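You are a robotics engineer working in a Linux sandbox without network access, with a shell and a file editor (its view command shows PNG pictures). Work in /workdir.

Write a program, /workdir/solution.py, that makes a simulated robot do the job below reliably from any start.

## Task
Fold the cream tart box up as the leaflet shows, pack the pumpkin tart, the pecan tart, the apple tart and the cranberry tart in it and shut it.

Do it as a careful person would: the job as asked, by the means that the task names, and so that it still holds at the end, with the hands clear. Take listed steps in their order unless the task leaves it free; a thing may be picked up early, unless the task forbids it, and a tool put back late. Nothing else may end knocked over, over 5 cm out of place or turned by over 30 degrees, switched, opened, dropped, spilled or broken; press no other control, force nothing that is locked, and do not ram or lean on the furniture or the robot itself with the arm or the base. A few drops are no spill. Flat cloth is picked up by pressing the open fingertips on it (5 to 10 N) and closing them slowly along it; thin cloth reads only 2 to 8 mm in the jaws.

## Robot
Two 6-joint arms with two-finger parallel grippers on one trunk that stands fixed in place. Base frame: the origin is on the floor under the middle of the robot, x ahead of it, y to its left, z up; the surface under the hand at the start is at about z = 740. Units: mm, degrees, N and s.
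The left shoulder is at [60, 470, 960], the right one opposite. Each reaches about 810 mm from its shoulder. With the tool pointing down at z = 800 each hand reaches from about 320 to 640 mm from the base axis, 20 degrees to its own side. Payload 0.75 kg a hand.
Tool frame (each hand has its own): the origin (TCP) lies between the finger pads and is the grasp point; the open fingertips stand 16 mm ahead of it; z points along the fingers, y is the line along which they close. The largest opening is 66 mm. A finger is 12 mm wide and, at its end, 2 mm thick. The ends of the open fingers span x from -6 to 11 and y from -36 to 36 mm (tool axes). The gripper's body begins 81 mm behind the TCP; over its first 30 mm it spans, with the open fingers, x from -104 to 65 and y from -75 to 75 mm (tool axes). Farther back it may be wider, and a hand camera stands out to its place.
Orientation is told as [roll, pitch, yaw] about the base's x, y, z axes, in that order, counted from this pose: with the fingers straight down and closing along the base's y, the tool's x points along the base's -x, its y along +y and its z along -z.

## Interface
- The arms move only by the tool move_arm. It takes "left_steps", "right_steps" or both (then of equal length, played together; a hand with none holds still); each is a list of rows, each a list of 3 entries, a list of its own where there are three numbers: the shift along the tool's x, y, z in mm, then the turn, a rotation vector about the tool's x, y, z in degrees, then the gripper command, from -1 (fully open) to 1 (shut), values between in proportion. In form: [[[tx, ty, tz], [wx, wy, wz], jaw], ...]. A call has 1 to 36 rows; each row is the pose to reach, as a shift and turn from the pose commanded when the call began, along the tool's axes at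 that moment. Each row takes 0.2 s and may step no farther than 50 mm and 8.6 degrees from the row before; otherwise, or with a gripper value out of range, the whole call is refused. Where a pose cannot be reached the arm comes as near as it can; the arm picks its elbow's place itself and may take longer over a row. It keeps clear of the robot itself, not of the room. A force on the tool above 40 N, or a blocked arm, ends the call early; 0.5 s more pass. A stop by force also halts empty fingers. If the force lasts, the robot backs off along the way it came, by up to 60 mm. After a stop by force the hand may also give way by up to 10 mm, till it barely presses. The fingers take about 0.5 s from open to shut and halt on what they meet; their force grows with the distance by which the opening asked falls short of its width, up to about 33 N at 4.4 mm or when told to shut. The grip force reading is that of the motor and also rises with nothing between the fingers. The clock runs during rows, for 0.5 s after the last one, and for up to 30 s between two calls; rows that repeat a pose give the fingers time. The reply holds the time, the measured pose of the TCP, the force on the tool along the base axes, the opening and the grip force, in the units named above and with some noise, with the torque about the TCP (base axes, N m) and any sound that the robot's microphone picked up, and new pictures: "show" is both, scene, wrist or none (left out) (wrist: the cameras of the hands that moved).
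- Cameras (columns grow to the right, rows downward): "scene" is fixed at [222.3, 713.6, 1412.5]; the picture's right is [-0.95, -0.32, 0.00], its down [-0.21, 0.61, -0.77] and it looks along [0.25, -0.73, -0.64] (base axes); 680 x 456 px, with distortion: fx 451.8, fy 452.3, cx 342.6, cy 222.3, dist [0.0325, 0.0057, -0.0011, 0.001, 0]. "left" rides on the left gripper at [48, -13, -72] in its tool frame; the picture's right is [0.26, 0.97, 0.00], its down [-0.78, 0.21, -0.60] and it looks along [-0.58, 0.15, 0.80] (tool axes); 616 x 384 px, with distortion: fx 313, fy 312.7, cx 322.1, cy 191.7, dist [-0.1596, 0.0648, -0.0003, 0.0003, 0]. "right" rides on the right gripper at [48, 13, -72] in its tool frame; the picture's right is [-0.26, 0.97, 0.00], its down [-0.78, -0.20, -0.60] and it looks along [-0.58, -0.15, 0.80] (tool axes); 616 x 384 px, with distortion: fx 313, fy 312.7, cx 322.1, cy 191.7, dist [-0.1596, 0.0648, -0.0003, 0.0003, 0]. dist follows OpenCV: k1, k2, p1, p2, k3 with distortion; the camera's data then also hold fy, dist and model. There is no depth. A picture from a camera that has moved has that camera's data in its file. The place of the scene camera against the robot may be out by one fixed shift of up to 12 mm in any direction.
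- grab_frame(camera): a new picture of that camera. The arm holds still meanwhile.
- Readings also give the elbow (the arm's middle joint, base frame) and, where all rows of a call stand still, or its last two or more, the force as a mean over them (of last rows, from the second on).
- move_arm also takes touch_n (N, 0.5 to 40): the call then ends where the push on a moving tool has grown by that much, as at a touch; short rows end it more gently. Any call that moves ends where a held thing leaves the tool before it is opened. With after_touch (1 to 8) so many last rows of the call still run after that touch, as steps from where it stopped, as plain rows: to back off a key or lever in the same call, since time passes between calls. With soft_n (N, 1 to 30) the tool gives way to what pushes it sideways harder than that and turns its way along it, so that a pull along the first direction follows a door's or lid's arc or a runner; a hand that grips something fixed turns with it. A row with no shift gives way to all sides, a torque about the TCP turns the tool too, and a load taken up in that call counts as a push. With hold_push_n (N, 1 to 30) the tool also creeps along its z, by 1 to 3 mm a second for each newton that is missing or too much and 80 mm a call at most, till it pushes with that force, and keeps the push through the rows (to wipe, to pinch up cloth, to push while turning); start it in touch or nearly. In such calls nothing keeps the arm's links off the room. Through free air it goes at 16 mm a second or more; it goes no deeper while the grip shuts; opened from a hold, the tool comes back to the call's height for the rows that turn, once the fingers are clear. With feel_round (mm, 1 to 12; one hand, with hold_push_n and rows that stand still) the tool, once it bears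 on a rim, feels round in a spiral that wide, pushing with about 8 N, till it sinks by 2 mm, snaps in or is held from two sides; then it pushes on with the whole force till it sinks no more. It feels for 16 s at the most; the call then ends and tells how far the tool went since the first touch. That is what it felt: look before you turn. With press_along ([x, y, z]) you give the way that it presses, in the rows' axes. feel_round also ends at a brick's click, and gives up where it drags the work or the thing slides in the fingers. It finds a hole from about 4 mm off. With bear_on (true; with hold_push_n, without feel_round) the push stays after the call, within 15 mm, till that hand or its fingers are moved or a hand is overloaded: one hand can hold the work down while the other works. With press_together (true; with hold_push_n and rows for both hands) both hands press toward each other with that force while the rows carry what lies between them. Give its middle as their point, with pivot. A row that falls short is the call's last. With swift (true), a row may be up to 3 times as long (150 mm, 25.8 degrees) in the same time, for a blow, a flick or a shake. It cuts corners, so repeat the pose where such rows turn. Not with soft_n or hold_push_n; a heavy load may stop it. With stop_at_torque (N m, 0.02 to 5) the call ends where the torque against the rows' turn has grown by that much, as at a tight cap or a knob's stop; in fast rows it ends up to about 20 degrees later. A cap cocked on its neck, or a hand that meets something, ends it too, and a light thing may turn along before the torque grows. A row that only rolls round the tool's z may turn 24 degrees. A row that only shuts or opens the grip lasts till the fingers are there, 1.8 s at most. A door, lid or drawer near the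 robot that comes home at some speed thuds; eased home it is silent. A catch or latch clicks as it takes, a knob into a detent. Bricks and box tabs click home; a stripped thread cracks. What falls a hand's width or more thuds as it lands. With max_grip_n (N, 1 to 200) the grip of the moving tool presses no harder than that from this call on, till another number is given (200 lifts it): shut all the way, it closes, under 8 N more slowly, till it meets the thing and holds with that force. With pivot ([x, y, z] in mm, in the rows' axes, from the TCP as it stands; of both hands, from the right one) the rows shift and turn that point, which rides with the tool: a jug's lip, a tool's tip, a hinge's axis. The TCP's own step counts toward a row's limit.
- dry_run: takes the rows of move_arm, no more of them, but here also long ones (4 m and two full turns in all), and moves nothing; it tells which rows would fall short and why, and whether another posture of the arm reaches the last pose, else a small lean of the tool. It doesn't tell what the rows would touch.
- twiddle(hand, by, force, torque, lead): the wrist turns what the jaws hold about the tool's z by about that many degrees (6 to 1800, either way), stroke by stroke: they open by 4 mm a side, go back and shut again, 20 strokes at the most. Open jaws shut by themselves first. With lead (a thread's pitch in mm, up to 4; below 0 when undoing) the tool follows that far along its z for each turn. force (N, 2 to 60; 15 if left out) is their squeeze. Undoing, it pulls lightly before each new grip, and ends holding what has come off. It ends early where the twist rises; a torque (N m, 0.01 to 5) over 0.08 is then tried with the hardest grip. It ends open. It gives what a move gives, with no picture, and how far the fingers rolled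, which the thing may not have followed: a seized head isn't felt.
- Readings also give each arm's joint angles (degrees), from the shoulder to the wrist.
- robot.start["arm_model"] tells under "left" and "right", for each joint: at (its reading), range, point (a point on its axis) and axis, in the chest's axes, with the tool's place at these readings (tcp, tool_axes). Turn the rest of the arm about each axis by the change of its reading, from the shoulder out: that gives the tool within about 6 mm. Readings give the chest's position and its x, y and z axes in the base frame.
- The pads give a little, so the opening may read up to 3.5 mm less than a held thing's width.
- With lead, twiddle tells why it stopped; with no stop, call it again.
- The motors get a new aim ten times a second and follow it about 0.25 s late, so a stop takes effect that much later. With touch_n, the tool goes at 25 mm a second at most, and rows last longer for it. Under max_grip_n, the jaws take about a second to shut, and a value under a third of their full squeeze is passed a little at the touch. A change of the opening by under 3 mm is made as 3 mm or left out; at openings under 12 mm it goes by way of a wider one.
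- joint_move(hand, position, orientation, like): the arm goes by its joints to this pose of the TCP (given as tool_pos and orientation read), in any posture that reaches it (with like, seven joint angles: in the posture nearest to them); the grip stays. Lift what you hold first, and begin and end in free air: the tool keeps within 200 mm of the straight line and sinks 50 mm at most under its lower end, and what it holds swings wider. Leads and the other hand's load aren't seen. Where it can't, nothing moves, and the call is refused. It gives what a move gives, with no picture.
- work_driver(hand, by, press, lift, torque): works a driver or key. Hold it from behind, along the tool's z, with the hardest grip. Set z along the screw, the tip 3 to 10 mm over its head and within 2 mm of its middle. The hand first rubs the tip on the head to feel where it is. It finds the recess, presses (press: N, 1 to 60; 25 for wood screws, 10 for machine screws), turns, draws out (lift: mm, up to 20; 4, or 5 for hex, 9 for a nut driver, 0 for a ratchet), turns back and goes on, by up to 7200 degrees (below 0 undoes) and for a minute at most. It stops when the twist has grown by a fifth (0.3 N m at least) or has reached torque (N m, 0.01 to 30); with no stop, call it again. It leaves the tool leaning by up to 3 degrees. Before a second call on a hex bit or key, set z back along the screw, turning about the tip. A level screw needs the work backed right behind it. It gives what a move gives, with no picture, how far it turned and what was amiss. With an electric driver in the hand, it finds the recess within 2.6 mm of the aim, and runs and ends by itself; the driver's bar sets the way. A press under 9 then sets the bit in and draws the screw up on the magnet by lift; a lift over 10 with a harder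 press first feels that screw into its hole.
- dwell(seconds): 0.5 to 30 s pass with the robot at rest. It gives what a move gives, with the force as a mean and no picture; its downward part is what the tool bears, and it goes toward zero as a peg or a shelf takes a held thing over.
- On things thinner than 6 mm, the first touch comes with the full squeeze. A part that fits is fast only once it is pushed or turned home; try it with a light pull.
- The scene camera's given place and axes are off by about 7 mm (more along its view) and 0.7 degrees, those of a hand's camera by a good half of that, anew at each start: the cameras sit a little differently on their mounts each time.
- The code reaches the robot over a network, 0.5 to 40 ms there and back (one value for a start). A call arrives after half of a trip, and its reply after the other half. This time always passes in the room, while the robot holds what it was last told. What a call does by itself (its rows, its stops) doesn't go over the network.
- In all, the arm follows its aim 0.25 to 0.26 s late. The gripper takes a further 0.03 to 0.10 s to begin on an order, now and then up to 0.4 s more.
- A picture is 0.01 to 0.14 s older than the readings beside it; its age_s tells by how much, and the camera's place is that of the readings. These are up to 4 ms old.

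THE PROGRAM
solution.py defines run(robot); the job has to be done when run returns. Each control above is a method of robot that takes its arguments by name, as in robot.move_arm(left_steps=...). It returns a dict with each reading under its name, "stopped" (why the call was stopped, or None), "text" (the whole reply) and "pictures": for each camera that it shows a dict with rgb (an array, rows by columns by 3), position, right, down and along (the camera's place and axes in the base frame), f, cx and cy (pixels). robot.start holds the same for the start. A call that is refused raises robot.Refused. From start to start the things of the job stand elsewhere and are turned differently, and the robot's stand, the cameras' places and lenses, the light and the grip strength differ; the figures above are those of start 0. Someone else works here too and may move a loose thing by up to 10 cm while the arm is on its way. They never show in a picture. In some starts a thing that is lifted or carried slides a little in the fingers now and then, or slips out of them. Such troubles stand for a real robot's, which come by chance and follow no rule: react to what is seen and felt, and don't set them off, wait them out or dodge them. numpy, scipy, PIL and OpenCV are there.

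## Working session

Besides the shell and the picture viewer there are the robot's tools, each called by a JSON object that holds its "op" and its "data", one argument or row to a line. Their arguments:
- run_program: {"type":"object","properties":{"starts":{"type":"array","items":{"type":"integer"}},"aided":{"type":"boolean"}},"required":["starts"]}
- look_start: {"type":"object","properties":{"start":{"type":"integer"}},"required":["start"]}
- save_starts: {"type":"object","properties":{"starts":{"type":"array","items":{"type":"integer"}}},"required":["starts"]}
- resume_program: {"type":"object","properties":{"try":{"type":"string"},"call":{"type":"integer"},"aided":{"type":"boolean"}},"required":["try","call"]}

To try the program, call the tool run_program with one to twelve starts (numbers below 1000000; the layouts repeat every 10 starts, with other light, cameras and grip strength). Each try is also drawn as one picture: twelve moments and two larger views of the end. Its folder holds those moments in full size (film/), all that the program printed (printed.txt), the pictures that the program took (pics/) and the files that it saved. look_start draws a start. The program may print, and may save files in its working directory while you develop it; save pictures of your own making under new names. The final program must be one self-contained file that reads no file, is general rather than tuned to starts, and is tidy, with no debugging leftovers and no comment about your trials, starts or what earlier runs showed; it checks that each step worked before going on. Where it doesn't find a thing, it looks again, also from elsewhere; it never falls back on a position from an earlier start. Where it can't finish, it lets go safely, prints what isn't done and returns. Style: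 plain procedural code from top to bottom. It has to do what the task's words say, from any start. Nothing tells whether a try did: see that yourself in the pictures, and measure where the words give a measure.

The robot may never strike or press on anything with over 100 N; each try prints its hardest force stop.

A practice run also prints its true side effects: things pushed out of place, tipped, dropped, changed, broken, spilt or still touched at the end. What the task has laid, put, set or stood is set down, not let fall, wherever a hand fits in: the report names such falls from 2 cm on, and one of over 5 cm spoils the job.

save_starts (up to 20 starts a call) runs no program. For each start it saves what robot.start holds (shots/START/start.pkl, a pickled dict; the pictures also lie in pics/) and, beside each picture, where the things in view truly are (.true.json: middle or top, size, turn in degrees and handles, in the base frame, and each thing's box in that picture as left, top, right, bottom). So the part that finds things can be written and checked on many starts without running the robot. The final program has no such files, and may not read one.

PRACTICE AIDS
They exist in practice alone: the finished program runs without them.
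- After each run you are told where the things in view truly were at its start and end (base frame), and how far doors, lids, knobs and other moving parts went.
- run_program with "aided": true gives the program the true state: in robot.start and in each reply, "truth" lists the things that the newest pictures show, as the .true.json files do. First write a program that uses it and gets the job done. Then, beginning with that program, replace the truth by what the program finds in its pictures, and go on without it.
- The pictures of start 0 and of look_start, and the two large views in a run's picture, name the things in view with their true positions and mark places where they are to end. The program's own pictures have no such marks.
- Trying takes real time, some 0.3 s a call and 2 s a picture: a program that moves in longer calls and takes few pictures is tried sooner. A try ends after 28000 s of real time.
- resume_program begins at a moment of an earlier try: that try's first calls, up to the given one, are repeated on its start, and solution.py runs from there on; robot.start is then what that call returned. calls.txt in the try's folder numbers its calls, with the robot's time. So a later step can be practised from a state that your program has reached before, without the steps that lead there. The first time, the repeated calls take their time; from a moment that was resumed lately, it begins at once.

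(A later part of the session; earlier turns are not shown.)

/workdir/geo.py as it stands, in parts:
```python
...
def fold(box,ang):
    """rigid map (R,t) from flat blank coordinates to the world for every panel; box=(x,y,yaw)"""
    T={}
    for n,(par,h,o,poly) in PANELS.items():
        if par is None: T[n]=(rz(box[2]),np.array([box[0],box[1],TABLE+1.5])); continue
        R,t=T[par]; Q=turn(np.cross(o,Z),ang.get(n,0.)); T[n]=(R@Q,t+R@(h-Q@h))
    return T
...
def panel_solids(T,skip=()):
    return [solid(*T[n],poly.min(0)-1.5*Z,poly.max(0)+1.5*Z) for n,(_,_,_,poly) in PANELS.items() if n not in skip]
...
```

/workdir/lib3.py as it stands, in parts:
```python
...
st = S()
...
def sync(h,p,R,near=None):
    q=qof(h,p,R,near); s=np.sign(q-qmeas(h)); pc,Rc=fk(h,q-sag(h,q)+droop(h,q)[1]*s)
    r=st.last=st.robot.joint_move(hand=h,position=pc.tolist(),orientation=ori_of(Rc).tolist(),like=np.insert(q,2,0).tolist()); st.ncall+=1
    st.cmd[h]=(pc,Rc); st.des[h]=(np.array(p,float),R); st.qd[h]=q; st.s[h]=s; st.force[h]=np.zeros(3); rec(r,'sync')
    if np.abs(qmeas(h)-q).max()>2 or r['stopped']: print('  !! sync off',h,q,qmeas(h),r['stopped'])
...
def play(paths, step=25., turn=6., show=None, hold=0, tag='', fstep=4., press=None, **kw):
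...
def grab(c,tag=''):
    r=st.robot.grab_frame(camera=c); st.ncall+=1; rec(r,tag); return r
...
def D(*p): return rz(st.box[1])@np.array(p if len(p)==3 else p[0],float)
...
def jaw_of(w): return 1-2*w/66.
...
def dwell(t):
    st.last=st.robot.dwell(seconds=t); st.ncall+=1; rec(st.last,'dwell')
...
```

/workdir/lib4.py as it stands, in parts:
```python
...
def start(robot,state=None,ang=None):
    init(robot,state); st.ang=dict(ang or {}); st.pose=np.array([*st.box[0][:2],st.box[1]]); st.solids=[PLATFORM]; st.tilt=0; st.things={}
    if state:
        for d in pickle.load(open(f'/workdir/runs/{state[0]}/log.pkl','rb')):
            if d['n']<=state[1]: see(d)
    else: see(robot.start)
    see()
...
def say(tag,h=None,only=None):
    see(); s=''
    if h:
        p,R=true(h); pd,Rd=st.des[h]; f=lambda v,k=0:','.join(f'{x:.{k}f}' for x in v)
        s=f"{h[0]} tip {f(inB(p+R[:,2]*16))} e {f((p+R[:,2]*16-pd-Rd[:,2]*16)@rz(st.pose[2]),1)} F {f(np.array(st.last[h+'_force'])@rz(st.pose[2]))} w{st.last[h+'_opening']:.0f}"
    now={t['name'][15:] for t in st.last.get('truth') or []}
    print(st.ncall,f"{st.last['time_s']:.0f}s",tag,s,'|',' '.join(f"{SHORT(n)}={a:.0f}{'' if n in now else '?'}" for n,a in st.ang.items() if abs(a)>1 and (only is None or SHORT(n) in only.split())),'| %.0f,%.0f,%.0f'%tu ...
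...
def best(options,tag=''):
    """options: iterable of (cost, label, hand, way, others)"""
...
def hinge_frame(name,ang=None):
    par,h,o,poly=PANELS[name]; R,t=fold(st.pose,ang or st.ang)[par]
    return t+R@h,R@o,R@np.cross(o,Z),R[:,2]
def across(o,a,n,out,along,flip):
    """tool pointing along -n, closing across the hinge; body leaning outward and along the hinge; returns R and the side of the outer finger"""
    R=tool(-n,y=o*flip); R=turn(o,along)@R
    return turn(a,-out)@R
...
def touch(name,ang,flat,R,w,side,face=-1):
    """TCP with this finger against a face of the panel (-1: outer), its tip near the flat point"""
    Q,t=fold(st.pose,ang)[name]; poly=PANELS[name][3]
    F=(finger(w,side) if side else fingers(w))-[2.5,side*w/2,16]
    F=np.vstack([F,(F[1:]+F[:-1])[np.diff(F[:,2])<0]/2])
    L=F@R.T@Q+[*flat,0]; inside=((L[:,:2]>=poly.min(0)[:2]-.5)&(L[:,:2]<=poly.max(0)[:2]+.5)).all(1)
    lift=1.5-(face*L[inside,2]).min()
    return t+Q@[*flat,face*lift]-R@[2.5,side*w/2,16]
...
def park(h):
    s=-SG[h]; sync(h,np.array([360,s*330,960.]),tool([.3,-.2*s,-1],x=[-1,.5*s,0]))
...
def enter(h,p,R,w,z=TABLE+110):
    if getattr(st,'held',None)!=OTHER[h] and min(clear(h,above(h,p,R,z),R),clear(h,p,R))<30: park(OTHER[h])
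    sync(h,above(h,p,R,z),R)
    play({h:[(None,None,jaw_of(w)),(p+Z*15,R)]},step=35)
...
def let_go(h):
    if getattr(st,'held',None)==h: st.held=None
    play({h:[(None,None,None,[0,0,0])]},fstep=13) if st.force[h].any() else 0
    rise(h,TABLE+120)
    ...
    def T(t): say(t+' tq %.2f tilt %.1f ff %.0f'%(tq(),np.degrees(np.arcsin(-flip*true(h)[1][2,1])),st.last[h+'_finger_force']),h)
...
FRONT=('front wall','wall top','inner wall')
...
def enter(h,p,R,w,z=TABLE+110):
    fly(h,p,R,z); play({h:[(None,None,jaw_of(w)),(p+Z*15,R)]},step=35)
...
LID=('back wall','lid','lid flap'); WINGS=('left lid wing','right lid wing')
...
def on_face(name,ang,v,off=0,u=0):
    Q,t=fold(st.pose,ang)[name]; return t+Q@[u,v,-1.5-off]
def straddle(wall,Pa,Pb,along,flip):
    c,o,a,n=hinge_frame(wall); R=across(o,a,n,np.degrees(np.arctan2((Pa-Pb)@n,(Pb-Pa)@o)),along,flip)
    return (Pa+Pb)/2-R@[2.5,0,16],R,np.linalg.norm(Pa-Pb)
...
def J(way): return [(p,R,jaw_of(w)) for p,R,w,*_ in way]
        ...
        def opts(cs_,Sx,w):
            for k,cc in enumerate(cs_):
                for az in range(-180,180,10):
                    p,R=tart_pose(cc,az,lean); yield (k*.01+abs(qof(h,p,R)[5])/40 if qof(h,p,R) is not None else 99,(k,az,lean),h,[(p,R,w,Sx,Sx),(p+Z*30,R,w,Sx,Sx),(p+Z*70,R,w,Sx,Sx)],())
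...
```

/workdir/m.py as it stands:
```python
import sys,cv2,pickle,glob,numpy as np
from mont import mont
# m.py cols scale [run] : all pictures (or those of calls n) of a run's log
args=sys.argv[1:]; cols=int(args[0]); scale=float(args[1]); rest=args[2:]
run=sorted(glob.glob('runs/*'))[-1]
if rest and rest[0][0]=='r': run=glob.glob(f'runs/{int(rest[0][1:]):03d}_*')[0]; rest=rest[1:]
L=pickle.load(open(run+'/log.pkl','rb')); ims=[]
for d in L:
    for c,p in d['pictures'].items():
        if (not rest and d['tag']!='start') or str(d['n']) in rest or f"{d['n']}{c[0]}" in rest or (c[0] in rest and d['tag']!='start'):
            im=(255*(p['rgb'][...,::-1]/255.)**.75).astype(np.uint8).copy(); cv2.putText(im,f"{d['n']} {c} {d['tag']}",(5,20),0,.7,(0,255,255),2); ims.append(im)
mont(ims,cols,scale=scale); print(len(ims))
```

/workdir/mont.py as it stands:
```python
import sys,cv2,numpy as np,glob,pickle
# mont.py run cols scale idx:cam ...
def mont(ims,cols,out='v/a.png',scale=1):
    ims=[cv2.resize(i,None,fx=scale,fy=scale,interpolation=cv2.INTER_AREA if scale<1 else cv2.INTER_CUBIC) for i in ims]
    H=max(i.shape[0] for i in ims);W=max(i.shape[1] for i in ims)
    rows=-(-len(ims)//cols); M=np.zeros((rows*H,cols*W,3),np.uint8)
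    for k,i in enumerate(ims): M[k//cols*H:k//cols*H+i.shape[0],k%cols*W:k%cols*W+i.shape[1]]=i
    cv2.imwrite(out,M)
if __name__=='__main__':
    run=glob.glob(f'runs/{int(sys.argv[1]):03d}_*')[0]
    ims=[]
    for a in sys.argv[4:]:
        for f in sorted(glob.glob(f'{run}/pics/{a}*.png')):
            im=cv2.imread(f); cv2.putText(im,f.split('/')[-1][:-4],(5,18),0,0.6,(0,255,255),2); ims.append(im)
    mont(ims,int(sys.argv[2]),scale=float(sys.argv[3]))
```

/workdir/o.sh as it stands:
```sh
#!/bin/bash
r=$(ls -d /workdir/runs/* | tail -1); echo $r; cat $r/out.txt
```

{"op": "resume_program", "data": {
  "try": "063_start0",
  "call": 297,
  "aided": true
}}

```text
start 0: the program ran to its end; ended at 932 s after 67 calls; force stops 0; side effects: tart box lid is still touched; picture: runs/066_start0/film.png
truly, at the start (base frame, mm): cream tart box middle [425.0, 19.0, 741.0], turned 13.0 degrees; pumpkin tart middle [360.0, -273.0, 762.0], turned -77.0 degrees; cream tart box inside top [424.0, 21.0, 743.0], turned 13.0 degrees; pecan tart middle [379.0, -356.0, 762.0], turned -37.0 degrees; apple tart middle [454.0, -252.0, 762.0], turned 3.0 degrees; cranberry tart middle [472.0, -335.0, 762.0], turned 43.0 degrees; cream tart box left side middle [321.0, -5.0, 741.0], turned to 0.0 degrees (shut 90.0, open 0.0); cream tart box left front ear middle [345.0, -110.0, 741.0], turned to -0.0 degrees (shut 90.0, open 0.0); cream tart box left back ear middle [296.0, 99.0, 741.0], turned to 0.0 degrees (shut 90.0, open 0.0); cream tart box front wall middle [449.0, -85.0, 741.0], turned to -0.0 degrees (shut 90.0, open 0.0); cream tart box back wall middle [400.0, 124.0, 741.0], turned to -0.0 degrees (shut 90.0, open 0.0); cream tart box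 wall top middle [456.0, -113.0, 741.0], turned to -0.0 degrees (shut 90.0, open 0.0); cream tart box inner wall middle [463.0, -141.0, 741.0], turned to -0.0 degrees (shut 90.0, open 0.0); cream tart box left lid wing middle [282.0, 204.0, 741.0], turned to 0.0 degrees (shut 90.0, open 0.0); serving board middle [416.0, -304.0, 746.0], turned -77.0 degrees; cream tart box right side middle [529.0, 44.0, 741.0], turned to -0.0 degrees (shut 90.0, open 0.0)
truly, at the end (base frame, mm): cream tart box middle [425.0, -56.0, 741.0], turned 15.0 degrees; pumpkin tart middle [443.0, -21.0, 753.0], turned 154.0 degrees; cream tart box inside top [425.0, -54.0, 743.0], turned 15.0 degrees; pecan tart middle [390.0, -36.0, 753.0], turned -76.0 degrees; apple tart middle [458.0, -73.0, 753.0], turned 124.0 degrees; cranberry tart middle [404.0, -88.0, 753.0], turned 94.0 degrees; cream tart box lid middle [401.0, 33.0, 862.0], turned to 38.4 degrees (shut 90.0, open 0.0); cream tart box wall top middle [446.0, -131.0, 793.0], turned to 79.8 degrees (shut 90.0, open 0.0); cream tart box right lid wing middle [481.0, 35.0, 862.0], turned to 88.5 degrees (shut 90.0, open 0.0); cream tart box back wall middle [400.0, 35.0, 764.0], turned to 61.9 degrees (shut 90.0, open 0.0); cream tart box lid flap middle [410.0, 0.0, 938.0], turned to 76.1 degrees (shut 90.0, open 0.0); cream tart box inner wall middle [445.0, -128.0, 769.0], turned to 99.3 degrees (shut 90.0, open 0.0); cream tart box left back ear middle [353.0, 6.0, 767.0], turned to 88.4 degrees (shut 90.0, open 0.0); cream tart box right back ear middle [455.0, 34.0, 767.0], turned to 89.1 degrees (shut 90.0, open 0.0); cream tart box front wall middle [447.0, -134.0, 767.0], turned to 89.5 degrees (shut 90.0, open 0.0);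 cream tart box right front ear middle [496.0, -117.0, 767.0], turned to 89.6 degrees (shut 90.0, open 0.0)
truly, parts that move: cream tart box left side turns from 90 (shut) to 0 (open) degrees: 0 at the start, 0 to 90.1 on the way, 90.1 at the end; cream tart box left front ear turns from 90 (shut) to 0 (open) degrees: -0 at the start, -0 to 89.6 on the way, 89.6 at the end; cream tart box left back ear turns from 90 (shut) to 0 (open) degrees: 0 at the start, 0 to 90.1 on the way, 88.4 at the end; cream tart box front wall turns from 90 (shut) to 0 (open) degrees: -0 at the start, -0 to 89.6 on the way, 89.5 at the end; cream tart box back wall turns from 90 (shut) to 0 (open) degrees: -0 at the start, -0 to 90.5 on the way, 61.9 at the end; cream tart box wall top turns from 90 (shut) to 0 (open) degrees: -0 at the start, -0 to 79.8 on the way, 79.8 at the end; cream tart box inner wall turns from 90 (shut) to 0 (open) degrees: -0 at the start, -0 to 99.3 on the way, 99.3 at the end; cream tart box left lid wing turns from 90 (shut) to 0 (open) degrees: 0 at the start, 0 to 89.6 on the way, 89.6 at the end
```

```bash
cd /workdir; ./o.sh | cut -c1-170; python m.py 3 .8
```

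```text
/workdir/runs/066_start0
297 807s start  | WT=80 IW=99 FW=90 RFE=90 LF=70 LS=90 RS=90 RLW=88? LBE=88 RBE=90 L=12? LLW=90? BW=17 | 417,-43,15 
   plan take right (0, 30, 0) margin 30 
   plan put right (0, -110, 0) margin -4 {'reach': (-2, 2), 'finger': (11, 0), 'q2': (-4, 0)}
   plan take right (0, 30, -10) margin 30 
   plan put right (0, -100, -10) margin 10 {'finger': (10, 0)}
grip 45.0 1.6
carried 42.9 4.8
304 822s down r tip 26,28,7 e -1.3,0.0,-1.0 F -1,-0,3 w43 |  | 417,-43,15 
[{'name': 'pumpkin tart', 'centre': [435.0, -9.0, 753.0], 'size': [52.0, 52.0, 20.0], 'yaw': 154.0, 'tilt': 0, 'foot_top_z': [743.0, 763.0]}]
open 58.0
[26.2 28.2 13. ] 0
   plan take right (0, 20, 0) margin 30 
   plan put right (0, -20, 0) margin 12 {'finger': (12, 0)}
grip 46.5 1.5
carried 46.5 1.6
313 841s down r tip -27,27,8 e -0.6,-1.5,-0.8 F 0,1,1 w46 |  | 417,-43,15 
[{'name': 'pecan tart', 'centre': [382.0, -24.0, 753.0], 'size': [52.0, 52.0, 20.0], 'yaw': -77.0, 'tilt': 0, 'foot_top_z': [743.0, 763.0]}]
open 58.5
[-28.9  27.4  13. ] 0
   plan take right (0, 20, 0) margin 30 
   plan put right (0, 140, 0) margin 11 {'finger': (11, 0)}
grip 44.7 7.8
carried 44.5 3.0
322 859s down r tip 25,-24,7 e -1.9,0.6,-1.1 F 0,0,0 w44 |  | 417,-43,15 
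[{'name': 'apple tart', 'centre': [449.0, -61.0, 754.0], 'size': [52.0, 52.0, 20.0], 'yaw': 124.0, 'tilt': 1, 'foot_top_z': [743.0, 764.0]}]
open 58.5
[ 25.3 -25.4  13. ] 0
   plan take right (0, 10, 0) margin 30 
   plan put right (0, 60, 0) margin 8 {'finger': (8, 0)}
grip 46.0 1.9
carried 45.5 2.2
331 876s down r tip -28,-24,8 e -1.2,0.9,-0.7 F -1,-1,2 w46 |  | 417,-43,15 
[{'name': 'cranberry tart', 'centre': [396.0, -75.0, 754.0], 'size': [52.0, 52.0, 20.0], 'yaw': 94.0, 'tilt': 0, 'foot_top_z': [744.0, 764.0]}]
open 58.5
[-28.6 -25.5  13. ] 0
334 880s packed  | WT=80 IW=99 FW=90 RFE=90 LF=70 LS=90 RS=90 RLW=88? LBE=88 RBE=90 L=12? LLW=90? BW=17 LFE=90? | 417,-43,15 
   plan shut rear left (0, 1) margin 11 {'table': (11, 1)}
   plan shut front right (0, -1) margin 30 
337 885s stop r tip 1,-84,40 e -1.1,0.9,-1.4 F -4,-1,1 w0 | LF=70 RLW=88? LBE=88 RBE=90 L=12? LLW=90? BW=17? | 417,-43,15 
340 891s behind l tip 2,219,115 e -0.8,0.5,-0.7 F 0,1,-4 w20 | LF=70 RLW=88 LBE=88? RBE=90? L=14 LLW=90 BW=17? | 417,-43,15 
341 894s lid l tip 2,112,140 e -0.4,1.5,-1.7 F -1,3,2 w54 | LF=70 RLW=88 LBE=88? RBE=90? L=22 LLW=90 BW=69 | 417,-43,15 
342 897s lid l tip 3,76,75 e 1.0,0.8,-0.2 F -2,3,2 w55 | LF=70? RLW=88 LBE=90 RBE=90 L=24 LLW=90 BW=89 | 417,-43,15 
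343 898s lid l tip 4,75,66 e 1.6,0.8,1.7 F -1,4,4 w58 | LF=70? RLW=88 LBE=90 RBE=90 L=28 LLW=90 BW=90 | 417,-43,15 
344 899s lid l tip 5,75,64 e 3.1,2.6,1.3 F -0,2,-2 w58 | LF=70? RLW=88 LBE=90 RBE=90 L=35 LLW=90 BW=90 | 418,-44,15 
345 900s lid l tip 4,71,62 e 2.5,1.1,1.5 F 0,2,-1 w58 | LF=70 RLW=88 LBE=90 RBE=90 L=45 LLW=90? BW=90 | 418,-44,15 
346 901s lid l tip 4,69,60 e 2.7,1.3,2.7 F -2,5,2 w54 | LF=70 RLW=88 LBE=90 RBE=90 L=52 LLW=90? BW=90 | 418,-44,15 
347 902s lid l tip 6,67,58 e 3.8,0.5,2.1 F -3,4,4 w55 | LF=70 RLW=88 LBE=90 RBE=90 L=58 LLW=90? BW=90 | 418,-44,15 
349 906s corner r tip 3,-59,100 e 4.7,-13.8,-0.6 F -1,-6,4 w46 | LF=124 RLW=88 LBE=89 RBE=90 L=54 LLW=90? BW=85 | 425,-55,15 
350 908s flap r tip 1,-49,92 e 3.3,-7.0,-0.6 F 2,-2,2 w40 | LF=131 RLW=88 LBE=89 RBE=90 L=58 LLW=90? BW=84 | 425,-55,15 
351 909s flap r tip 1,-45,86 e 2.9,-5.0,-0.7 F -0,-2,1 w36 | LF=131 RLW=88 LBE=89 RBE=90 L=60 LLW=90? BW=83 | 425,-55,15 
352 910s flap r tip 0,-48,77 e 2.5,-5.0,-0.8 F 1,-2,1 w33 | LF=121 RLW=88 LBE=89 RBE=90 L=60 LLW=90? BW=83 | 425,-55,15 
353 912s flap r tip 1,-48,74 e 3.5,-3.2,2.3 F 0,-2,-2 w30 | LF=124 RLW=88 LBE=89 RBE=90 L=60 LLW=90? BW=83 | 425,-55,15 
355 914s top r tip -2,-43,81 e 0.9,-4.0,0.6 F 1,-1,2 w0 | LF=117 RLW=88 LBE=89 RBE=90 L=59 LLW=90? BW=84 | 426,-56,15 
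356 915s down r tip -2,-44,68 e 1.1,-3.2,-0.5 F -0,-1,3 w0 | LF=116 RLW=88 LBE=89 RBE=90 L=60 LLW=90? BW=83 | 426,-56,15 
357 917s down r tip -1,-45,55 e 1.8,-3.2,-1.0 F 0,-0,3 w0 | LF=116 RLW=88 LBE=89 RBE=90 L=61 LLW=90? BW=83 | 426,-56,15 
358 918s press r tip -2,-45,53 e 0.5,-3.9,-3.4 F 2,-1,1 w0 | LF=114 RLW=88? LBE=89 RBE=90 L=61 LLW=90? BW=83 | 426,-56,15 
360 919s left off r tip -1,-47,53 e 0.9,-3.8,-3.4 F 0,-0,2 w0 | LF=83 RLW=88? LBE=89 RBE=90? L=50 LLW=90? BW=80 | 425,-55,15 
362 921s rest  | WT=80 IW=99 FW=90 RFE=90 LF=76 LS=90? RS=90? RLW=88 LBE=88 RBE=89 L=38 LLW=90? BW=62 LFE=90? | 425,-56,15 
363 932s rest  | WT=80 IW=99 FW=90 RFE=90 LF=76 LS=90? RS=90? RLW=88 LBE=88 RBE=89 L=38 LLW=90? BW=62 LFE=90? | 425,-56,15 
8
```

View /workdir/v/a.png

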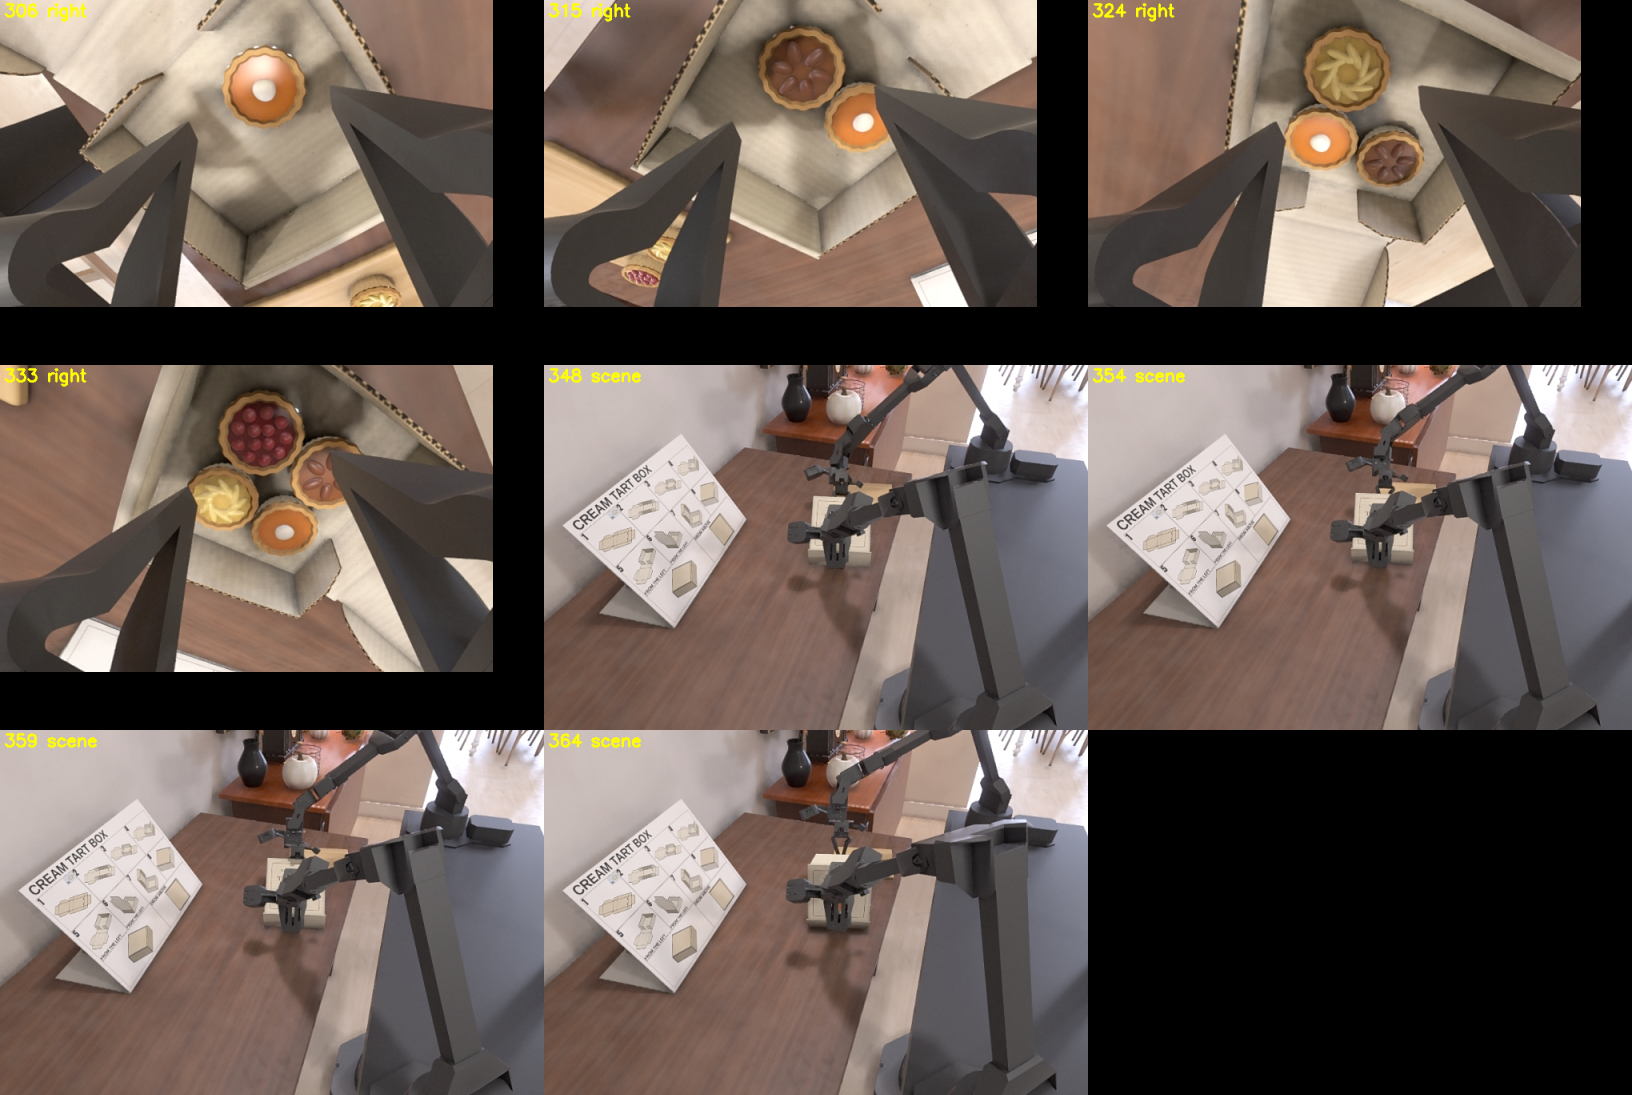

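```bash
cd /workdir; cat >> lib4.py <<'E'
def tuck(along=0,flip=-1):
    only='BW L LF LLW RLW LBE RBE'; h='right'; lf=70
    A=lambda l,f:{**st.ang,'back wall':88,'lid':l,'lid flap':f}
    def W(l,f,r,off=0,top=0,s=28): 
        p,R,w=straddle('front wall',on_face('lid',A(l,f),286-s,top),on_face('lid flap',A(l,f),286+r,off),along,flip); return p,R,jaw_of(min(w,66))
    c,o,a,n=hinge_frame('front wall'); R1=across(o,a,n,25,along,flip)
    way=[W(54,lf,32,14,8),W(62,lf,32,14),W(70,lf,32,10),W(70,lf,32),W(71,90,32),W(72,104,32),W(77,100,28),W(81,96,20)]
    top=[(touch('lid',A(l,90),(0,286-16),R1,0,0),R1,1) for l in (66,80,85,91)]
    p,R=st.des['left']; play({'left':[(p+D(0,9,-2),R)]},step=4,hold=1); say('backed','left',only)
    p1,R=st.des[h]; play({h:[(p1+o*15,R),(p1+o*40+Z*40,R),(way[0][0]+o*20,*way[0][1:]),way[0]]},step=15); say('corner',h,only)
    for f in way[1:3]: play({h:[f]},step=8,turn=3); say('down',h,only)
    play({'left':[(p+D(0,2,4),st.des['left'][1])]},step=4,hold=1); say('rear','left',only)
    for f in way[3:]: play({h:[f]},step=5,turn=3); say('flap',h,only)
    grab('scene')
    p,R=st.des[h]; play({h:[(p-R[:,2]*30,R)]+top[:2]},step=15); say('top',h,only)
    for f in top[2:]: play({h:[f]},step=4); say('down',h,only)
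    play({h:[(None,None,None,-10*Z)]},hold=2); say('press',h,only); grab('scene')
    p,R=st.des['left']; play({'left':[(p-R[:,2]*60+Z*40,R)]}); say('left off',h,only)
    let_go(h); say('rest'); dwell(10); say('rest'); park('left'); grab('scene')
E
cat > solution.py <<'E'
import sys; sys.path.insert(0,'/workdir')
from lib4 import *
@guard
def run(robot):
    start(robot,('066_start0',347)); say('start'); tuck()
E
```

```text
(no output)
```

{"op": "resume_program", "data": {
  "try": "066_start0",
  "call": 347,
  "aided": true
}}

```text
start 0: the program ran to its end; ended at 941 s after 22 calls; force stops 0; side effects: tart box lid is still touched; picture: runs/067_start0/film.png
truly, at the start (base frame, mm): cream tart box middle [425.0, 19.0, 741.0], turned 13.0 degrees; pumpkin tart middle [360.0, -273.0, 762.0], turned -77.0 degrees; cream tart box inside top [424.0, 21.0, 743.0], turned 13.0 degrees; pecan tart middle [379.0, -356.0, 762.0], turned -37.0 degrees; apple tart middle [454.0, -252.0, 762.0], turned 3.0 degrees; cranberry tart middle [472.0, -335.0, 762.0], turned 43.0 degrees; cream tart box left side middle [321.0, -5.0, 741.0], turned to 0.0 degrees (shut 90.0, open 0.0); cream tart box left front ear middle [345.0, -110.0, 741.0], turned to -0.0 degrees (shut 90.0, open 0.0); cream tart box left back ear middle [296.0, 99.0, 741.0], turned to 0.0 degrees (shut 90.0, open 0.0); cream tart box front wall middle [449.0, -85.0, 741.0], turned to -0.0 degrees (shut 90.0, open 0.0); cream tart box back wall middle [400.0, 124.0, 741.0], turned to -0.0 degrees (shut 90.0, open 0.0); cream tart box wall top middle [456.0, -113.0, 741.0], turned to -0.0 degrees (shut 90.0, open 0.0); cream tart box inner wall middle [463.0, -141.0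, 741.0], turned to -0.0 degrees (shut 90.0, open 0.0); cream tart box left lid wing middle [282.0, 204.0, 741.0], turned to 0.0 degrees (shut 90.0, open 0.0); serving board middle [416.0, -304.0, 746.0], turned -77.0 degrees; cream tart box right side middle [529.0, 44.0, 741.0], turned to -0.0 degrees (shut 90.0, open 0.0)
truly, at the end (base frame, mm): cream tart box middle [390.0, 223.0, 784.0], turned -25.0 degrees; pumpkin tart middle [385.0, 228.0, 795.0], turned 119.0 degrees; cream tart box inside top [390.0, 225.0, 786.0], turned -25.0 degrees; pecan tart middle [341.0, 249.0, 777.0], turned -115.0 degrees; cranberry tart middle [323.0, 201.0, 768.0], turned 56.0 degrees; cream tart box lid middle [374.0, 305.0, 911.0], turned to 38.5 degrees (shut 90.0, open 0.0); cream tart box lid flap middle [332.0, 271.0, 976.0], turned to 73.6 degrees (shut 90.0, open 0.0); cream tart box left lid wing middle [302.0, 316.0, 880.0], turned to 89.4 degrees (shut 90.0, open 0.0); cream tart box right lid wing middle [434.0, 256.0, 934.0], turned to 88.4 degrees (shut 90.0, open 0.0); cream tart box back wall middle [413.0, 309.0, 821.0], turned to 62.0 degrees (shut 90.0, open 0.0); cream tart box left back ear middle [362.0, 316.0, 803.0], turned to 88.0 degrees (shut 90.0, open 0.0); cream tart box right back ear middle [452.0, 274.0, 840.0], turned to 89.8 degrees (shut 90.0, open 0.0); cream tart box left side middle [310.0, 255.0, 779.0], turned to 90.1 degrees (shut 90.0, open 0.0); cream tart box right side middle [449.0, 191.0, 836.0], turned to 90.0 degrees (shut 90.0, open 0.0); cream tart box wall top middle [342.0, 150.0, 818.0], turned to 79.8 degrees (shut 90.0, open 0.0); cream tart box inner wall middle [353.0, 154.0, 796.0], turned to 99.3 degrees (shut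 90.0, open 0.0)
truly, parts that move: cream tart box left side turns from 90 (shut) to 0 (open) degrees: 0 at the start, 0 to 90.1 on the way, 90.1 at the end; cream tart box left front ear turns from 90 (shut) to 0 (open) degrees: -0 at the start, -0 to -0 on the way, -0 at the end; cream tart box left back ear turns from 90 (shut) to 0 (open) degrees: 0 at the start, 0 to 90.1 on the way, 88 at the end; cream tart box front wall turns from 90 (shut) to 0 (open) degrees: -0 at the start, -0 to 89.6 on the way, 89.5 at the end; cream tart box back wall turns from 90 (shut) to 0 (open) degrees: -0 at the start, -0 to 90.5 on the way, 62 at the end; cream tart box wall top turns from 90 (shut) to 0 (open) degrees: -0 at the start, -0 to 79.8 on the way, 79.8 at the end; cream tart box inner wall turns from 90 (shut) to 0 (open) degrees: -0 at the start, -0 to 99.3 on the way, 99.3 at the end; cream tart box left lid wing turns from 90 (shut) to 0 (open) degrees: 0 at the start, 0 to 89.6 on the way, 89.4 at the end
```

```bash
cd /workdir; ./o.sh | cut -c1-170; python m.py 3 .8
```

```text
/workdir/runs/067_start0
347 902s start  | WT=80 IW=99 FW=90 RFE=90 LS=90? RS=90? LF=70 RBE=90 LBE=90 BW=90 RLW=88 L=58 LLW=90? LFE=90? | 418,-44,15 
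348 903s backed l tip 4,73,59 e 2.4,-2.2,4.9 F 3,-4,0 w55 | LF=70 RBE=90 LBE=90 BW=90 RLW=88 L=54 LLW=90? | 418,-44,15 
349 907s corner r tip 1,-55,146 e 11.3,-26.3,5.4 F -10,-12,6 w62 | LF=118 RBE=90 LBE=90 BW=89 RLW=88 L=33 LLW=90 | 432,-52,18 
350 909s down r tip 0,-61,132 e 11.6,-20.2,12.3 F 5,-4,5 w58 | LF=111 RBE=90 LBE=89 BW=79 RLW=88 L=51 LLW=90 | 432,-52,18 
351 910s down r tip -1,-60,106 e 8.0,-11.4,8.0 F 6,-1,4 w59 | LF=119 RBE=90 LBE=89 BW=76 RLW=88 L=57 LLW=90? | 430,-52,17 
352 912s rear l tip 4,83,69 e 9.1,3.0,8.9 F -2,11,3 w54 | LF=118 RBE=90 LBE=89 BW=78 RLW=88 L=56 LLW=90? | 430,-52,17 
353 914s flap r tip 0,-52,97 e 5.8,-7.9,1.9 F 6,1,-0 w50 | LF=126 RBE=90 LBE=89 BW=79 RLW=88 L=56 LLW=90? | 428,-53,16 
354 916s flap r tip -1,-45,90 e 2.4,-4.9,0.4 F 5,0,-1 w44 | LF=126 RBE=90 LBE=89 BW=79 RLW=88 L=56 LLW=90? | 426,-54,16 
355 917s flap r tip -2,-40,86 e 1.8,-2.8,-0.5 F 0,-1,2 w40 | LF=124 RBE=90 LBE=89 BW=80 RLW=88 L=55 LLW=90? | 426,-54,16 
356 918s flap r tip -2,-44,75 e 0.9,-3.8,-1.8 F -1,-2,2 w40 | LF=116 RBE=90 LBE=89 BW=80 RLW=88 L=54 LLW=90? | 426,-54,16 
357 920s flap r tip -1,-45,71 e 2.1,-3.2,-0.3 F -5,-3,1 w37 | LF=120 RBE=90 LBE=89 BW=81 RLW=88 L=54 LLW=90? | 426,-54,16 
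359 922s top r tip -3,-38,84 e 1.2,-1.9,-0.9 F 1,-1,2 w0 | LF=104 RBE=90 LBE=89 BW=87 RLW=88 L=42 LLW=90? | 427,-55,16 
360 923s down r tip -4,-40,72 e 0.2,-1.2,-1.2 F 1,-0,2 w0 | LF=94 RBE=90 LBE=89 BW=87 RLW=88 L=42 LLW=90? | 427,-55,16 
361 924s down r tip -4,-40,60 e 0.5,-0.5,1.5 F 0,-0,3 w0 | LF=75 RBE=90 LBE=89 BW=85 RLW=88 L=45 LLW=90? | 427,-55,16 
362 926s press r tip -3,-42,57 e 0.8,-2.8,-1.8 F 1,1,3 w0 | LF=75 RBE=90 LBE=89 BW=83 RLW=88 L=49 LLW=90? | 427,-55,16 
364 927s left off r tip -4,-43,56 e -0.0,-3.1,-3.2 F 0,-0,2 w0 | LF=75 RBE=90 LBE=89 BW=83 RLW=88 L=50 LLW=90? | 427,-55,16 
366 929s rest  | WT=80 IW=99 FW=90 RFE=90 LS=90? RS=90 LF=74 RBE=90 LBE=88 BW=62 RLW=88 L=32 LLW=90? LFE=90? | 427,-58,15 
367 940s rest  | WT=80 IW=99 FW=90 RFE=90 LS=90? RS=90 LF=74 RBE=90 LBE=88 BW=58 RLW=88 L=26 LLW=90? LFE=90? | 433,-78,16 t1
3
```

```bash
cd /workdir; cat >> lib4.py <<'E'
def plan_shut():
    c,o,a,n=hinge_frame('back wall'); a0=np.array([st.ang[k] for k in LID[:2]]); opts=[]; h='left'; skip=LID+WINGS; lf=st.ang['lid flap']
    A=lambda bw,l,f=None:{**st.ang,'back wall':bw,'lid':l,'lid flap':f or lf}
    for along,flip in itertools.product((0,-12,12,-24,24),(1,-1)):
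        way=[]; m=lambda t:np.maximum(a0,t)
        for th,s,out in ((a0-[4,2],175,66),(a0-[4,2],130,66),(m((35,12)),130,66),(m((55,16)),130,66),(m((72,21)),110,66),(m((84,24)),80,66),((89,28),58,62),((90,38),58,55),((90,48),60,48),((90,57),66,42),((90,63),80,38),((89,68),92,35)):
            R=across(o,a,n,out,along,flip); ang=A(*th); T=fold(st.pose,ang); p=touch('lid',ang,(0,134+min(s,130)),R,0,0)+T['lid'][0][:,1]*max(0,s-130)
            way.append((p,R,0,panel_solids(T,skip),panel_solids(T)))
        p=touch('back wall',A(89,70),(0,81.5+36),R,0,0)
        way+=[(q,R,0,*way[-1][3:]) for q in (way[-1][0]+Z*12+o*20,p+o*18+Z*45,p+o*12,p)]
        opts.append((abs(along)/6,(along,flip),h,way,()))
    rear=best(opts,'shut rear')[2]
    c,o,a,n=hinge_frame('front wall'); opts=[]; h='right'; skip=FRONT+('lid','lid flap')
    for along,flip in itertools.product((0,-12,12,-24,24),(1,-1)):
        R=across(o,a,n,45,along,flip); T=fold(st.pose,A(90,62)); S=(panel_solids(T,FRONT),panel_solids(T))
        p=touch('front wall',st.ang,(0,-81.5-38),R,0,0); way=[(q,R,0,*S) for q in (p+o*15,p,p+o*35,p+o*35+Z*70)]
        for l,f,r,off,top in ((60,lf,32,10,12),(70,lf,32,10,0),(70,lf,32,0,0),(71,90,32,0,0),(72,103,32,0,0),(77,100,28,0,0),(81,95,20,0,0)):
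            ang=A(88,l,f); T=fold(st.pose,ang)
            way.append(straddle('front wall',on_face('lid',ang,286-24,top),on_face('lid flap',ang,286+r,off),along,flip)+(panel_solids(T,skip),panel_solids(T)))
        R=across(o,a,n,15,along,flip)
        for l in (81,86,90):
            ang=A(90,l,90); T=fold(st.pose,ang); way.append((touch('lid',ang,(0,286-24),R,52,-flip),R,52,panel_solids(T,skip),panel_solids(T)))
        opts.append((abs(along)/6,(along,flip),h,way,()))
    return rear,best(opts,'shut front')[2]
def shut(rear,front):
    only='BW L LF LLW RLW LBE RBE'; L,Rt='left','right'; rear,front=J(rear),J(front)
    enter(Rt,*front[0][:2],0); play({Rt:front[:2]},step=8); say('stop',Rt,only); st.held=Rt
    sync(L,rear[0][0]+Z*60+D(0,20,0),rear[0][1]); play({L:[(None,None,1)]}); play({L:rear[:3]},step=20)
    for k in (slice(3,7),slice(7,9),slice(9,10),slice(10,12)): play({L:rear[k]},step=10,turn=4); say('lid',L,only)
    play({Rt:front[2:3]},step=6); say('stop off',L,only)
    play({Rt:front[3:5]},step=15); say('above',Rt,only); play({Rt:front[5:6]},step=6); say('on',Rt,only)
    play({L:rear[12:]},step=12); say('behind',L,only)
    for f in front[6:11]: play({Rt:[f]},step=5,turn=3); say('flap',Rt,only)
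    grab('scene')
    for f in front[11:]: play({Rt:[f]},step=4,turn=4); say('down',Rt,only)
    play({Rt:[(None,None,None,-10*Z)]},hold=2); say('press',Rt,only); grab('scene')
    p,R=st.des[L]; play({L:[(p+D(0,60,0),R),(p+D(0,150,60),R)]}); say('left off',Rt,only)
    play({Rt:[(None,None,None,0*Z)]}); p,R=st.des[Rt]; play({Rt:[(p+Z*20,R)]},step=4); say('lifted',Rt,only); dwell(10); say('rest'); grab('scene')
E
cat > solution.py <<'E'
import sys; sys.path.insert(0,'/workdir')
from lib4 import *
@guard
def run(robot):
    start(robot,('066_start0',334)); say('start'); shut(*plan_shut())
E
```

```text
(no output)
```

{"op": "resume_program", "data": {
  "try": "066_start0",
  "call": 334,
  "aided": true
}}

```text
start 0: the program ran to its end; ended at 937 s after 30 calls; force stops 0; side effects: none; picture: runs/068_start0/film.png
truly, at the start (base frame, mm): cream tart box middle [425.0, 19.0, 741.0], turned 13.0 degrees; pumpkin tart middle [360.0, -273.0, 762.0], turned -77.0 degrees; cream tart box inside top [424.0, 21.0, 743.0], turned 13.0 degrees; pecan tart middle [379.0, -356.0, 762.0], turned -37.0 degrees; apple tart middle [454.0, -252.0, 762.0], turned 3.0 degrees; cranberry tart middle [472.0, -335.0, 762.0], turned 43.0 degrees; cream tart box left side middle [321.0, -5.0, 741.0], turned to 0.0 degrees (shut 90.0, open 0.0); cream tart box left front ear middle [345.0, -110.0, 741.0], turned to -0.0 degrees (shut 90.0, open 0.0); cream tart box left back ear middle [296.0, 99.0, 741.0], turned to 0.0 degrees (shut 90.0, open 0.0); cream tart box front wall middle [449.0, -85.0, 741.0], turned to -0.0 degrees (shut 90.0, open 0.0); cream tart box back wall middle [400.0, 124.0, 741.0], turned to -0.0 degrees (shut 90.0, open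 0.0); cream tart box wall top middle [456.0, -113.0, 741.0], turned to -0.0 degrees (shut 90.0, open 0.0); cream tart box inner wall middle [463.0, -141.0, 741.0], turned to -0.0 degrees (shut 90.0, open 0.0); cream tart box left lid wing middle [282.0, 204.0, 741.0], turned to 0.0 degrees (shut 90.0, open 0.0); serving board middle [416.0, -304.0, 746.0], turned -77.0 degrees; cream tart box right side middle [529.0, 44.0, 741.0], turned to -0.0 degrees (shut 90.0, open 0.0)
truly, at the end (base frame, mm): cream tart box middle [418.0, -45.0, 741.0], turned 15.0 degrees; cream tart box inside top [418.0, -43.0, 743.0], turned 15.0 degrees; cream tart box wall top middle [438.0, -121.0, 793.0], turned to 79.8 degrees (shut 90.0, open 0.0); cream tart box inner wall middle [437.0, -117.0, 769.0], turned to 99.3 degrees (shut 90.0, open 0.0); cream tart box lid flap middle [436.0, -113.0, 768.0], turned to 86.0 degrees (shut 90.0, open 0.0); cream tart box front wall middle [439.0, -124.0, 767.0], turned to 89.5 degrees (shut 90.0, open 0.0); cream tart box right front ear middle [489.0, -107.0, 767.0], turned to 89.6 degrees (shut 90.0, open 0.0); cream tart box lid middle [416.0, -38.0, 791.0], turned to 93.8 degrees (shut 90.0, open 0.0); cream tart box right lid wing middle [492.0, -21.0, 771.0], turned to 88.2 degrees (shut 90.0, open 0.0); cream tart box right side middle [497.0, -24.0, 767.0], turned to 90.0 degrees (shut 90.0, open 0.0); cream tart box back wall middle [397.0, 35.0, 767.0], turned to 87.6 degrees (shut 90.0, open 0.0); cream tart box right back ear middle [449.0, 45.0, 767.0], turned to 89.5 degrees (shut 90.0, open 0.0); cream tart box left back ear middle [347.0, 17.0, 767.0], turned to 89.5 degrees (shut 90.0, open 0.0); serving board middle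 [416.0, -304.0, 746.0], turned -77.0 degrees; box leaflet middle [803.0, 150.0, 873.0], turned -84.0 degrees
truly, parts that move: cream tart box left side turns from 90 (shut) to 0 (open) degrees: 0 at the start, 0 to 90.1 on the way, 90.1 at the end; cream tart box left front ear turns from 90 (shut) to 0 (open) degrees: -0 at the start, -0 to -0 on the way, -0 at the end; cream tart box left back ear turns from 90 (shut) to 0 (open) degrees: 0 at the start, 0 to 90.1 on the way, 89.5 at the end; cream tart box front wall turns from 90 (shut) to 0 (open) degrees: -0 at the start, -0 to 89.6 on the way, 89.5 at the end; cream tart box back wall turns from 90 (shut) to 0 (open) degrees: -0 at the start, -0 to 90.5 on the way, 87.6 at the end; cream tart box wall top turns from 90 (shut) to 0 (open) degrees: -0 at the start, -0 to 79.8 on the way, 79.8 at the end; cream tart box inner wall turns from 90 (shut) to 0 (open) degrees: -0 at the start, -0 to 99.3 on the way, 99.3 at the end; cream tart box left lid wing turns from 90 (shut) to 0 (open) degrees: 0 at the start, 0 to 89.6 on the way, 89.6 at the end
```

```bash
cd /workdir; ./o.sh | cut -c1-170; python m.py 3 .8
```

```text
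/workdir/runs/068_start0
334 880s start  | WT=80 IW=99 FW=90 RFE=90 LS=90 RS=90 LF=70 RBE=90 LBE=88 BW=17 RLW=88? L=12? LLW=90? LFE=90? | 417,-43,15 
   plan shut rear left (0, 1) margin 18 
   plan shut front right (0, -1) margin 30 
337 885s stop r tip 2,-84,38 e -0.3,1.0,-1.2 F -3,-1,2 w0 | LF=70 RBE=90 LBE=88 BW=17? RLW=88? L=12? LLW=90? | 417,-43,15 
341 896s lid l tip 4,58,108 e 2.0,0.9,1.1 F -1,4,3 w0 | LF=70 RBE=90 LBE=88? BW=90 RLW=88 L=24 LLW=90 | 417,-43,15 
342 898s lid l tip 5,40,96 e 3.1,1.2,0.4 F -3,4,3 w0 | LF=70? RBE=90 LBE=90 BW=90 RLW=88 L=44 LLW=90 | 418,-44,15 
343 899s lid l tip 6,31,91 e 3.5,2.0,0.0 F -2,5,2 w0 | LF=70 RBE=90 LBE=90? BW=90 RLW=88 L=53 LLW=90 | 418,-45,15 
344 900s lid l tip 4,2,91 e 2.2,1.8,-0.6 F -2,7,1 w0 | LF=70 RBE=90? LBE=90? BW=90 RLW=88 L=64 LLW=90 | 418,-45,15 
345 902s stop off l tip 5,1,92 e 2.9,0.8,0.2 F -1,6,1 w0 | LF=70 RBE=90? LBE=90? BW=90 RLW=88 L=64 LLW=90 | 418,-45,15 
346 905s above r tip 5,-53,129 e 3.4,-7.3,0.3 F -6,-5,1 w61 | LF=70 RBE=90 LBE=90? BW=90 RLW=88 L=64 LLW=90 | 418,-45,15 
347 906s on r tip 6,-50,113 e 3.6,9.2,13.9 F 0,2,15 w55 | LF=70 RBE=90 LBE=90? BW=90 RLW=88 L=72 LLW=90 | 418,-45,15 
348 910s behind l tip 1,88,37 e -0.8,0.4,-0.1 F -1,3,1 w0 | LF=70 RBE=90 LBE=90 BW=90 RLW=88 L=67 LLW=90? | 418,-45,15 
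349 911s flap r tip 2,-55,97 e 0.3,-0.1,0.8 F 5,2,-1 w48 | LF=74 RBE=90 LBE=90 BW=89 RLW=88 L=68 LLW=90? | 418,-45,15 
350 913s flap r tip 4,-54,92 e 2.3,-2.2,1.4 F 2,0,2 w42 | LF=86 RBE=90 LBE=89 BW=86 RLW=88 L=73 LLW=90? | 418,-45,15 
351 914s flap r tip 4,-52,87 e 2.4,-4.0,-0.2 F 1,-2,2 w39 | LF=95 RBE=90 LBE=89 BW=86 RLW=88 L=74 LLW=90? | 418,-45,15 
352 915s flap r tip 5,-55,78 e 2.5,-3.8,1.0 F -1,-1,2 w36 | LF=92 RBE=89 LBE=89 BW=86 RLW=88 L=79 LLW=90? | 418,-45,15 
353 916s flap r tip 4,-55,74 e 2.3,-1.7,2.9 F -1,-0,-3 w32 | LF=92 RBE=89 LBE=89 BW=86 RLW=88 L=81 LLW=90? | 418,-45,15 
355 918s down r tip 2,-65,70 e 0.0,2.4,0.9 F -4,-1,2 w52 | LF=92 RBE=89 LBE=89 BW=87 RLW=88 L=83 LLW=90? | 418,-45,15 
356 919s down r tip 1,-68,58 e -0.7,1.1,0.5 F 0,0,2 w52 | LF=90 RBE=89 LBE=89 BW=87 RLW=88 L=88 LLW=90? | 418,-45,15 
357 920s down r tip 2,-69,49 e -0.5,0.6,0.1 F 1,1,2 w52 | LF=88 RBE=90 LBE=90 BW=88 RLW=88 L=92 LLW=90? | 418,-45,15 
358 922s press r tip -0,-69,44 e -2.4,0.2,-4.4 F -3,0,1 w52 | LF=86 RBE=90 LBE=90 BW=88 RLW=88 L=94 LLW=90? | 418,-45,15 
360 924s left off r tip -1,-69,44 e -2.7,0.1,-4.5 F -3,-2,2 w52 | LF=86 RBE=90 LBE=90 BW=88 RLW=88 L=94 LLW=90? | 418,-45,15 
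362 927s lifted r tip 2,-69,68 e -0.3,0.2,-0.8 F 0,1,-2 w52 | LF=86 RBE=90 LBE=90 BW=88 RLW=88 L=94 LLW=90? | 418,-45,15 
363 937s rest  | WT=80 IW=99 FW=90 RFE=90 LS=90 RS=90 LF=86 RBE=90 LBE=90 BW=88 RLW=88 L=94 LLW=90? LFE=90? | 418,-45,15 
3
```

View /workdir/v/a.png

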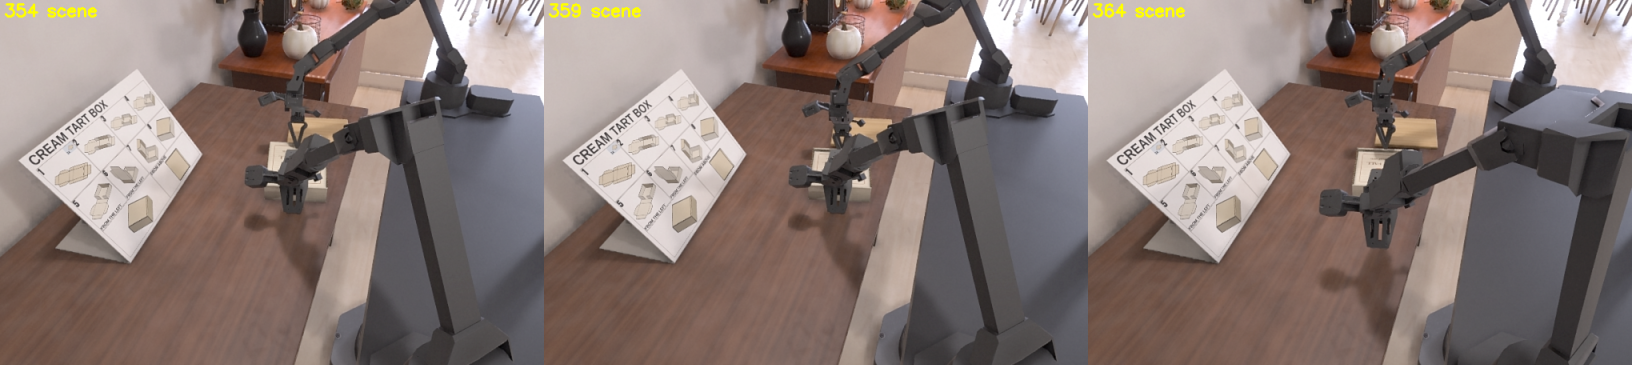

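```bash
cd /workdir; python - <<'E'
import pickle
L=pickle.load(open('/workdir/runs/068_start0/log.pkl','rb'))
for d in L[-10:]:
    print(d['n'],[l[:200] for l in d['text'].split('\n') if not l.startswith(('left_','right_','chest','time','truth'))][:4])
E
```

```text
355 ["right joints allow a turn about the tool's z of: [160.0, -180.0]"]
356 ["right joints allow a turn about the tool's z of: [160.0, -180.0]"]
357 ["right joints allow a turn about the tool's z of: [160.0, -180.0]"]
358 ["right joints allow a turn about the tool's z of: [160.0, -180.0]"]
359 ['taken']
360 ["left joints allow a turn about the tool's z of: [160.0, -180.0]"]
361 ["right joints allow a turn about the tool's z of: [160.0, -180.0]"]
362 ["right joints allow a turn about the tool's z of: [160.0, -180.0]"]
363 []
364 ['taken']
```

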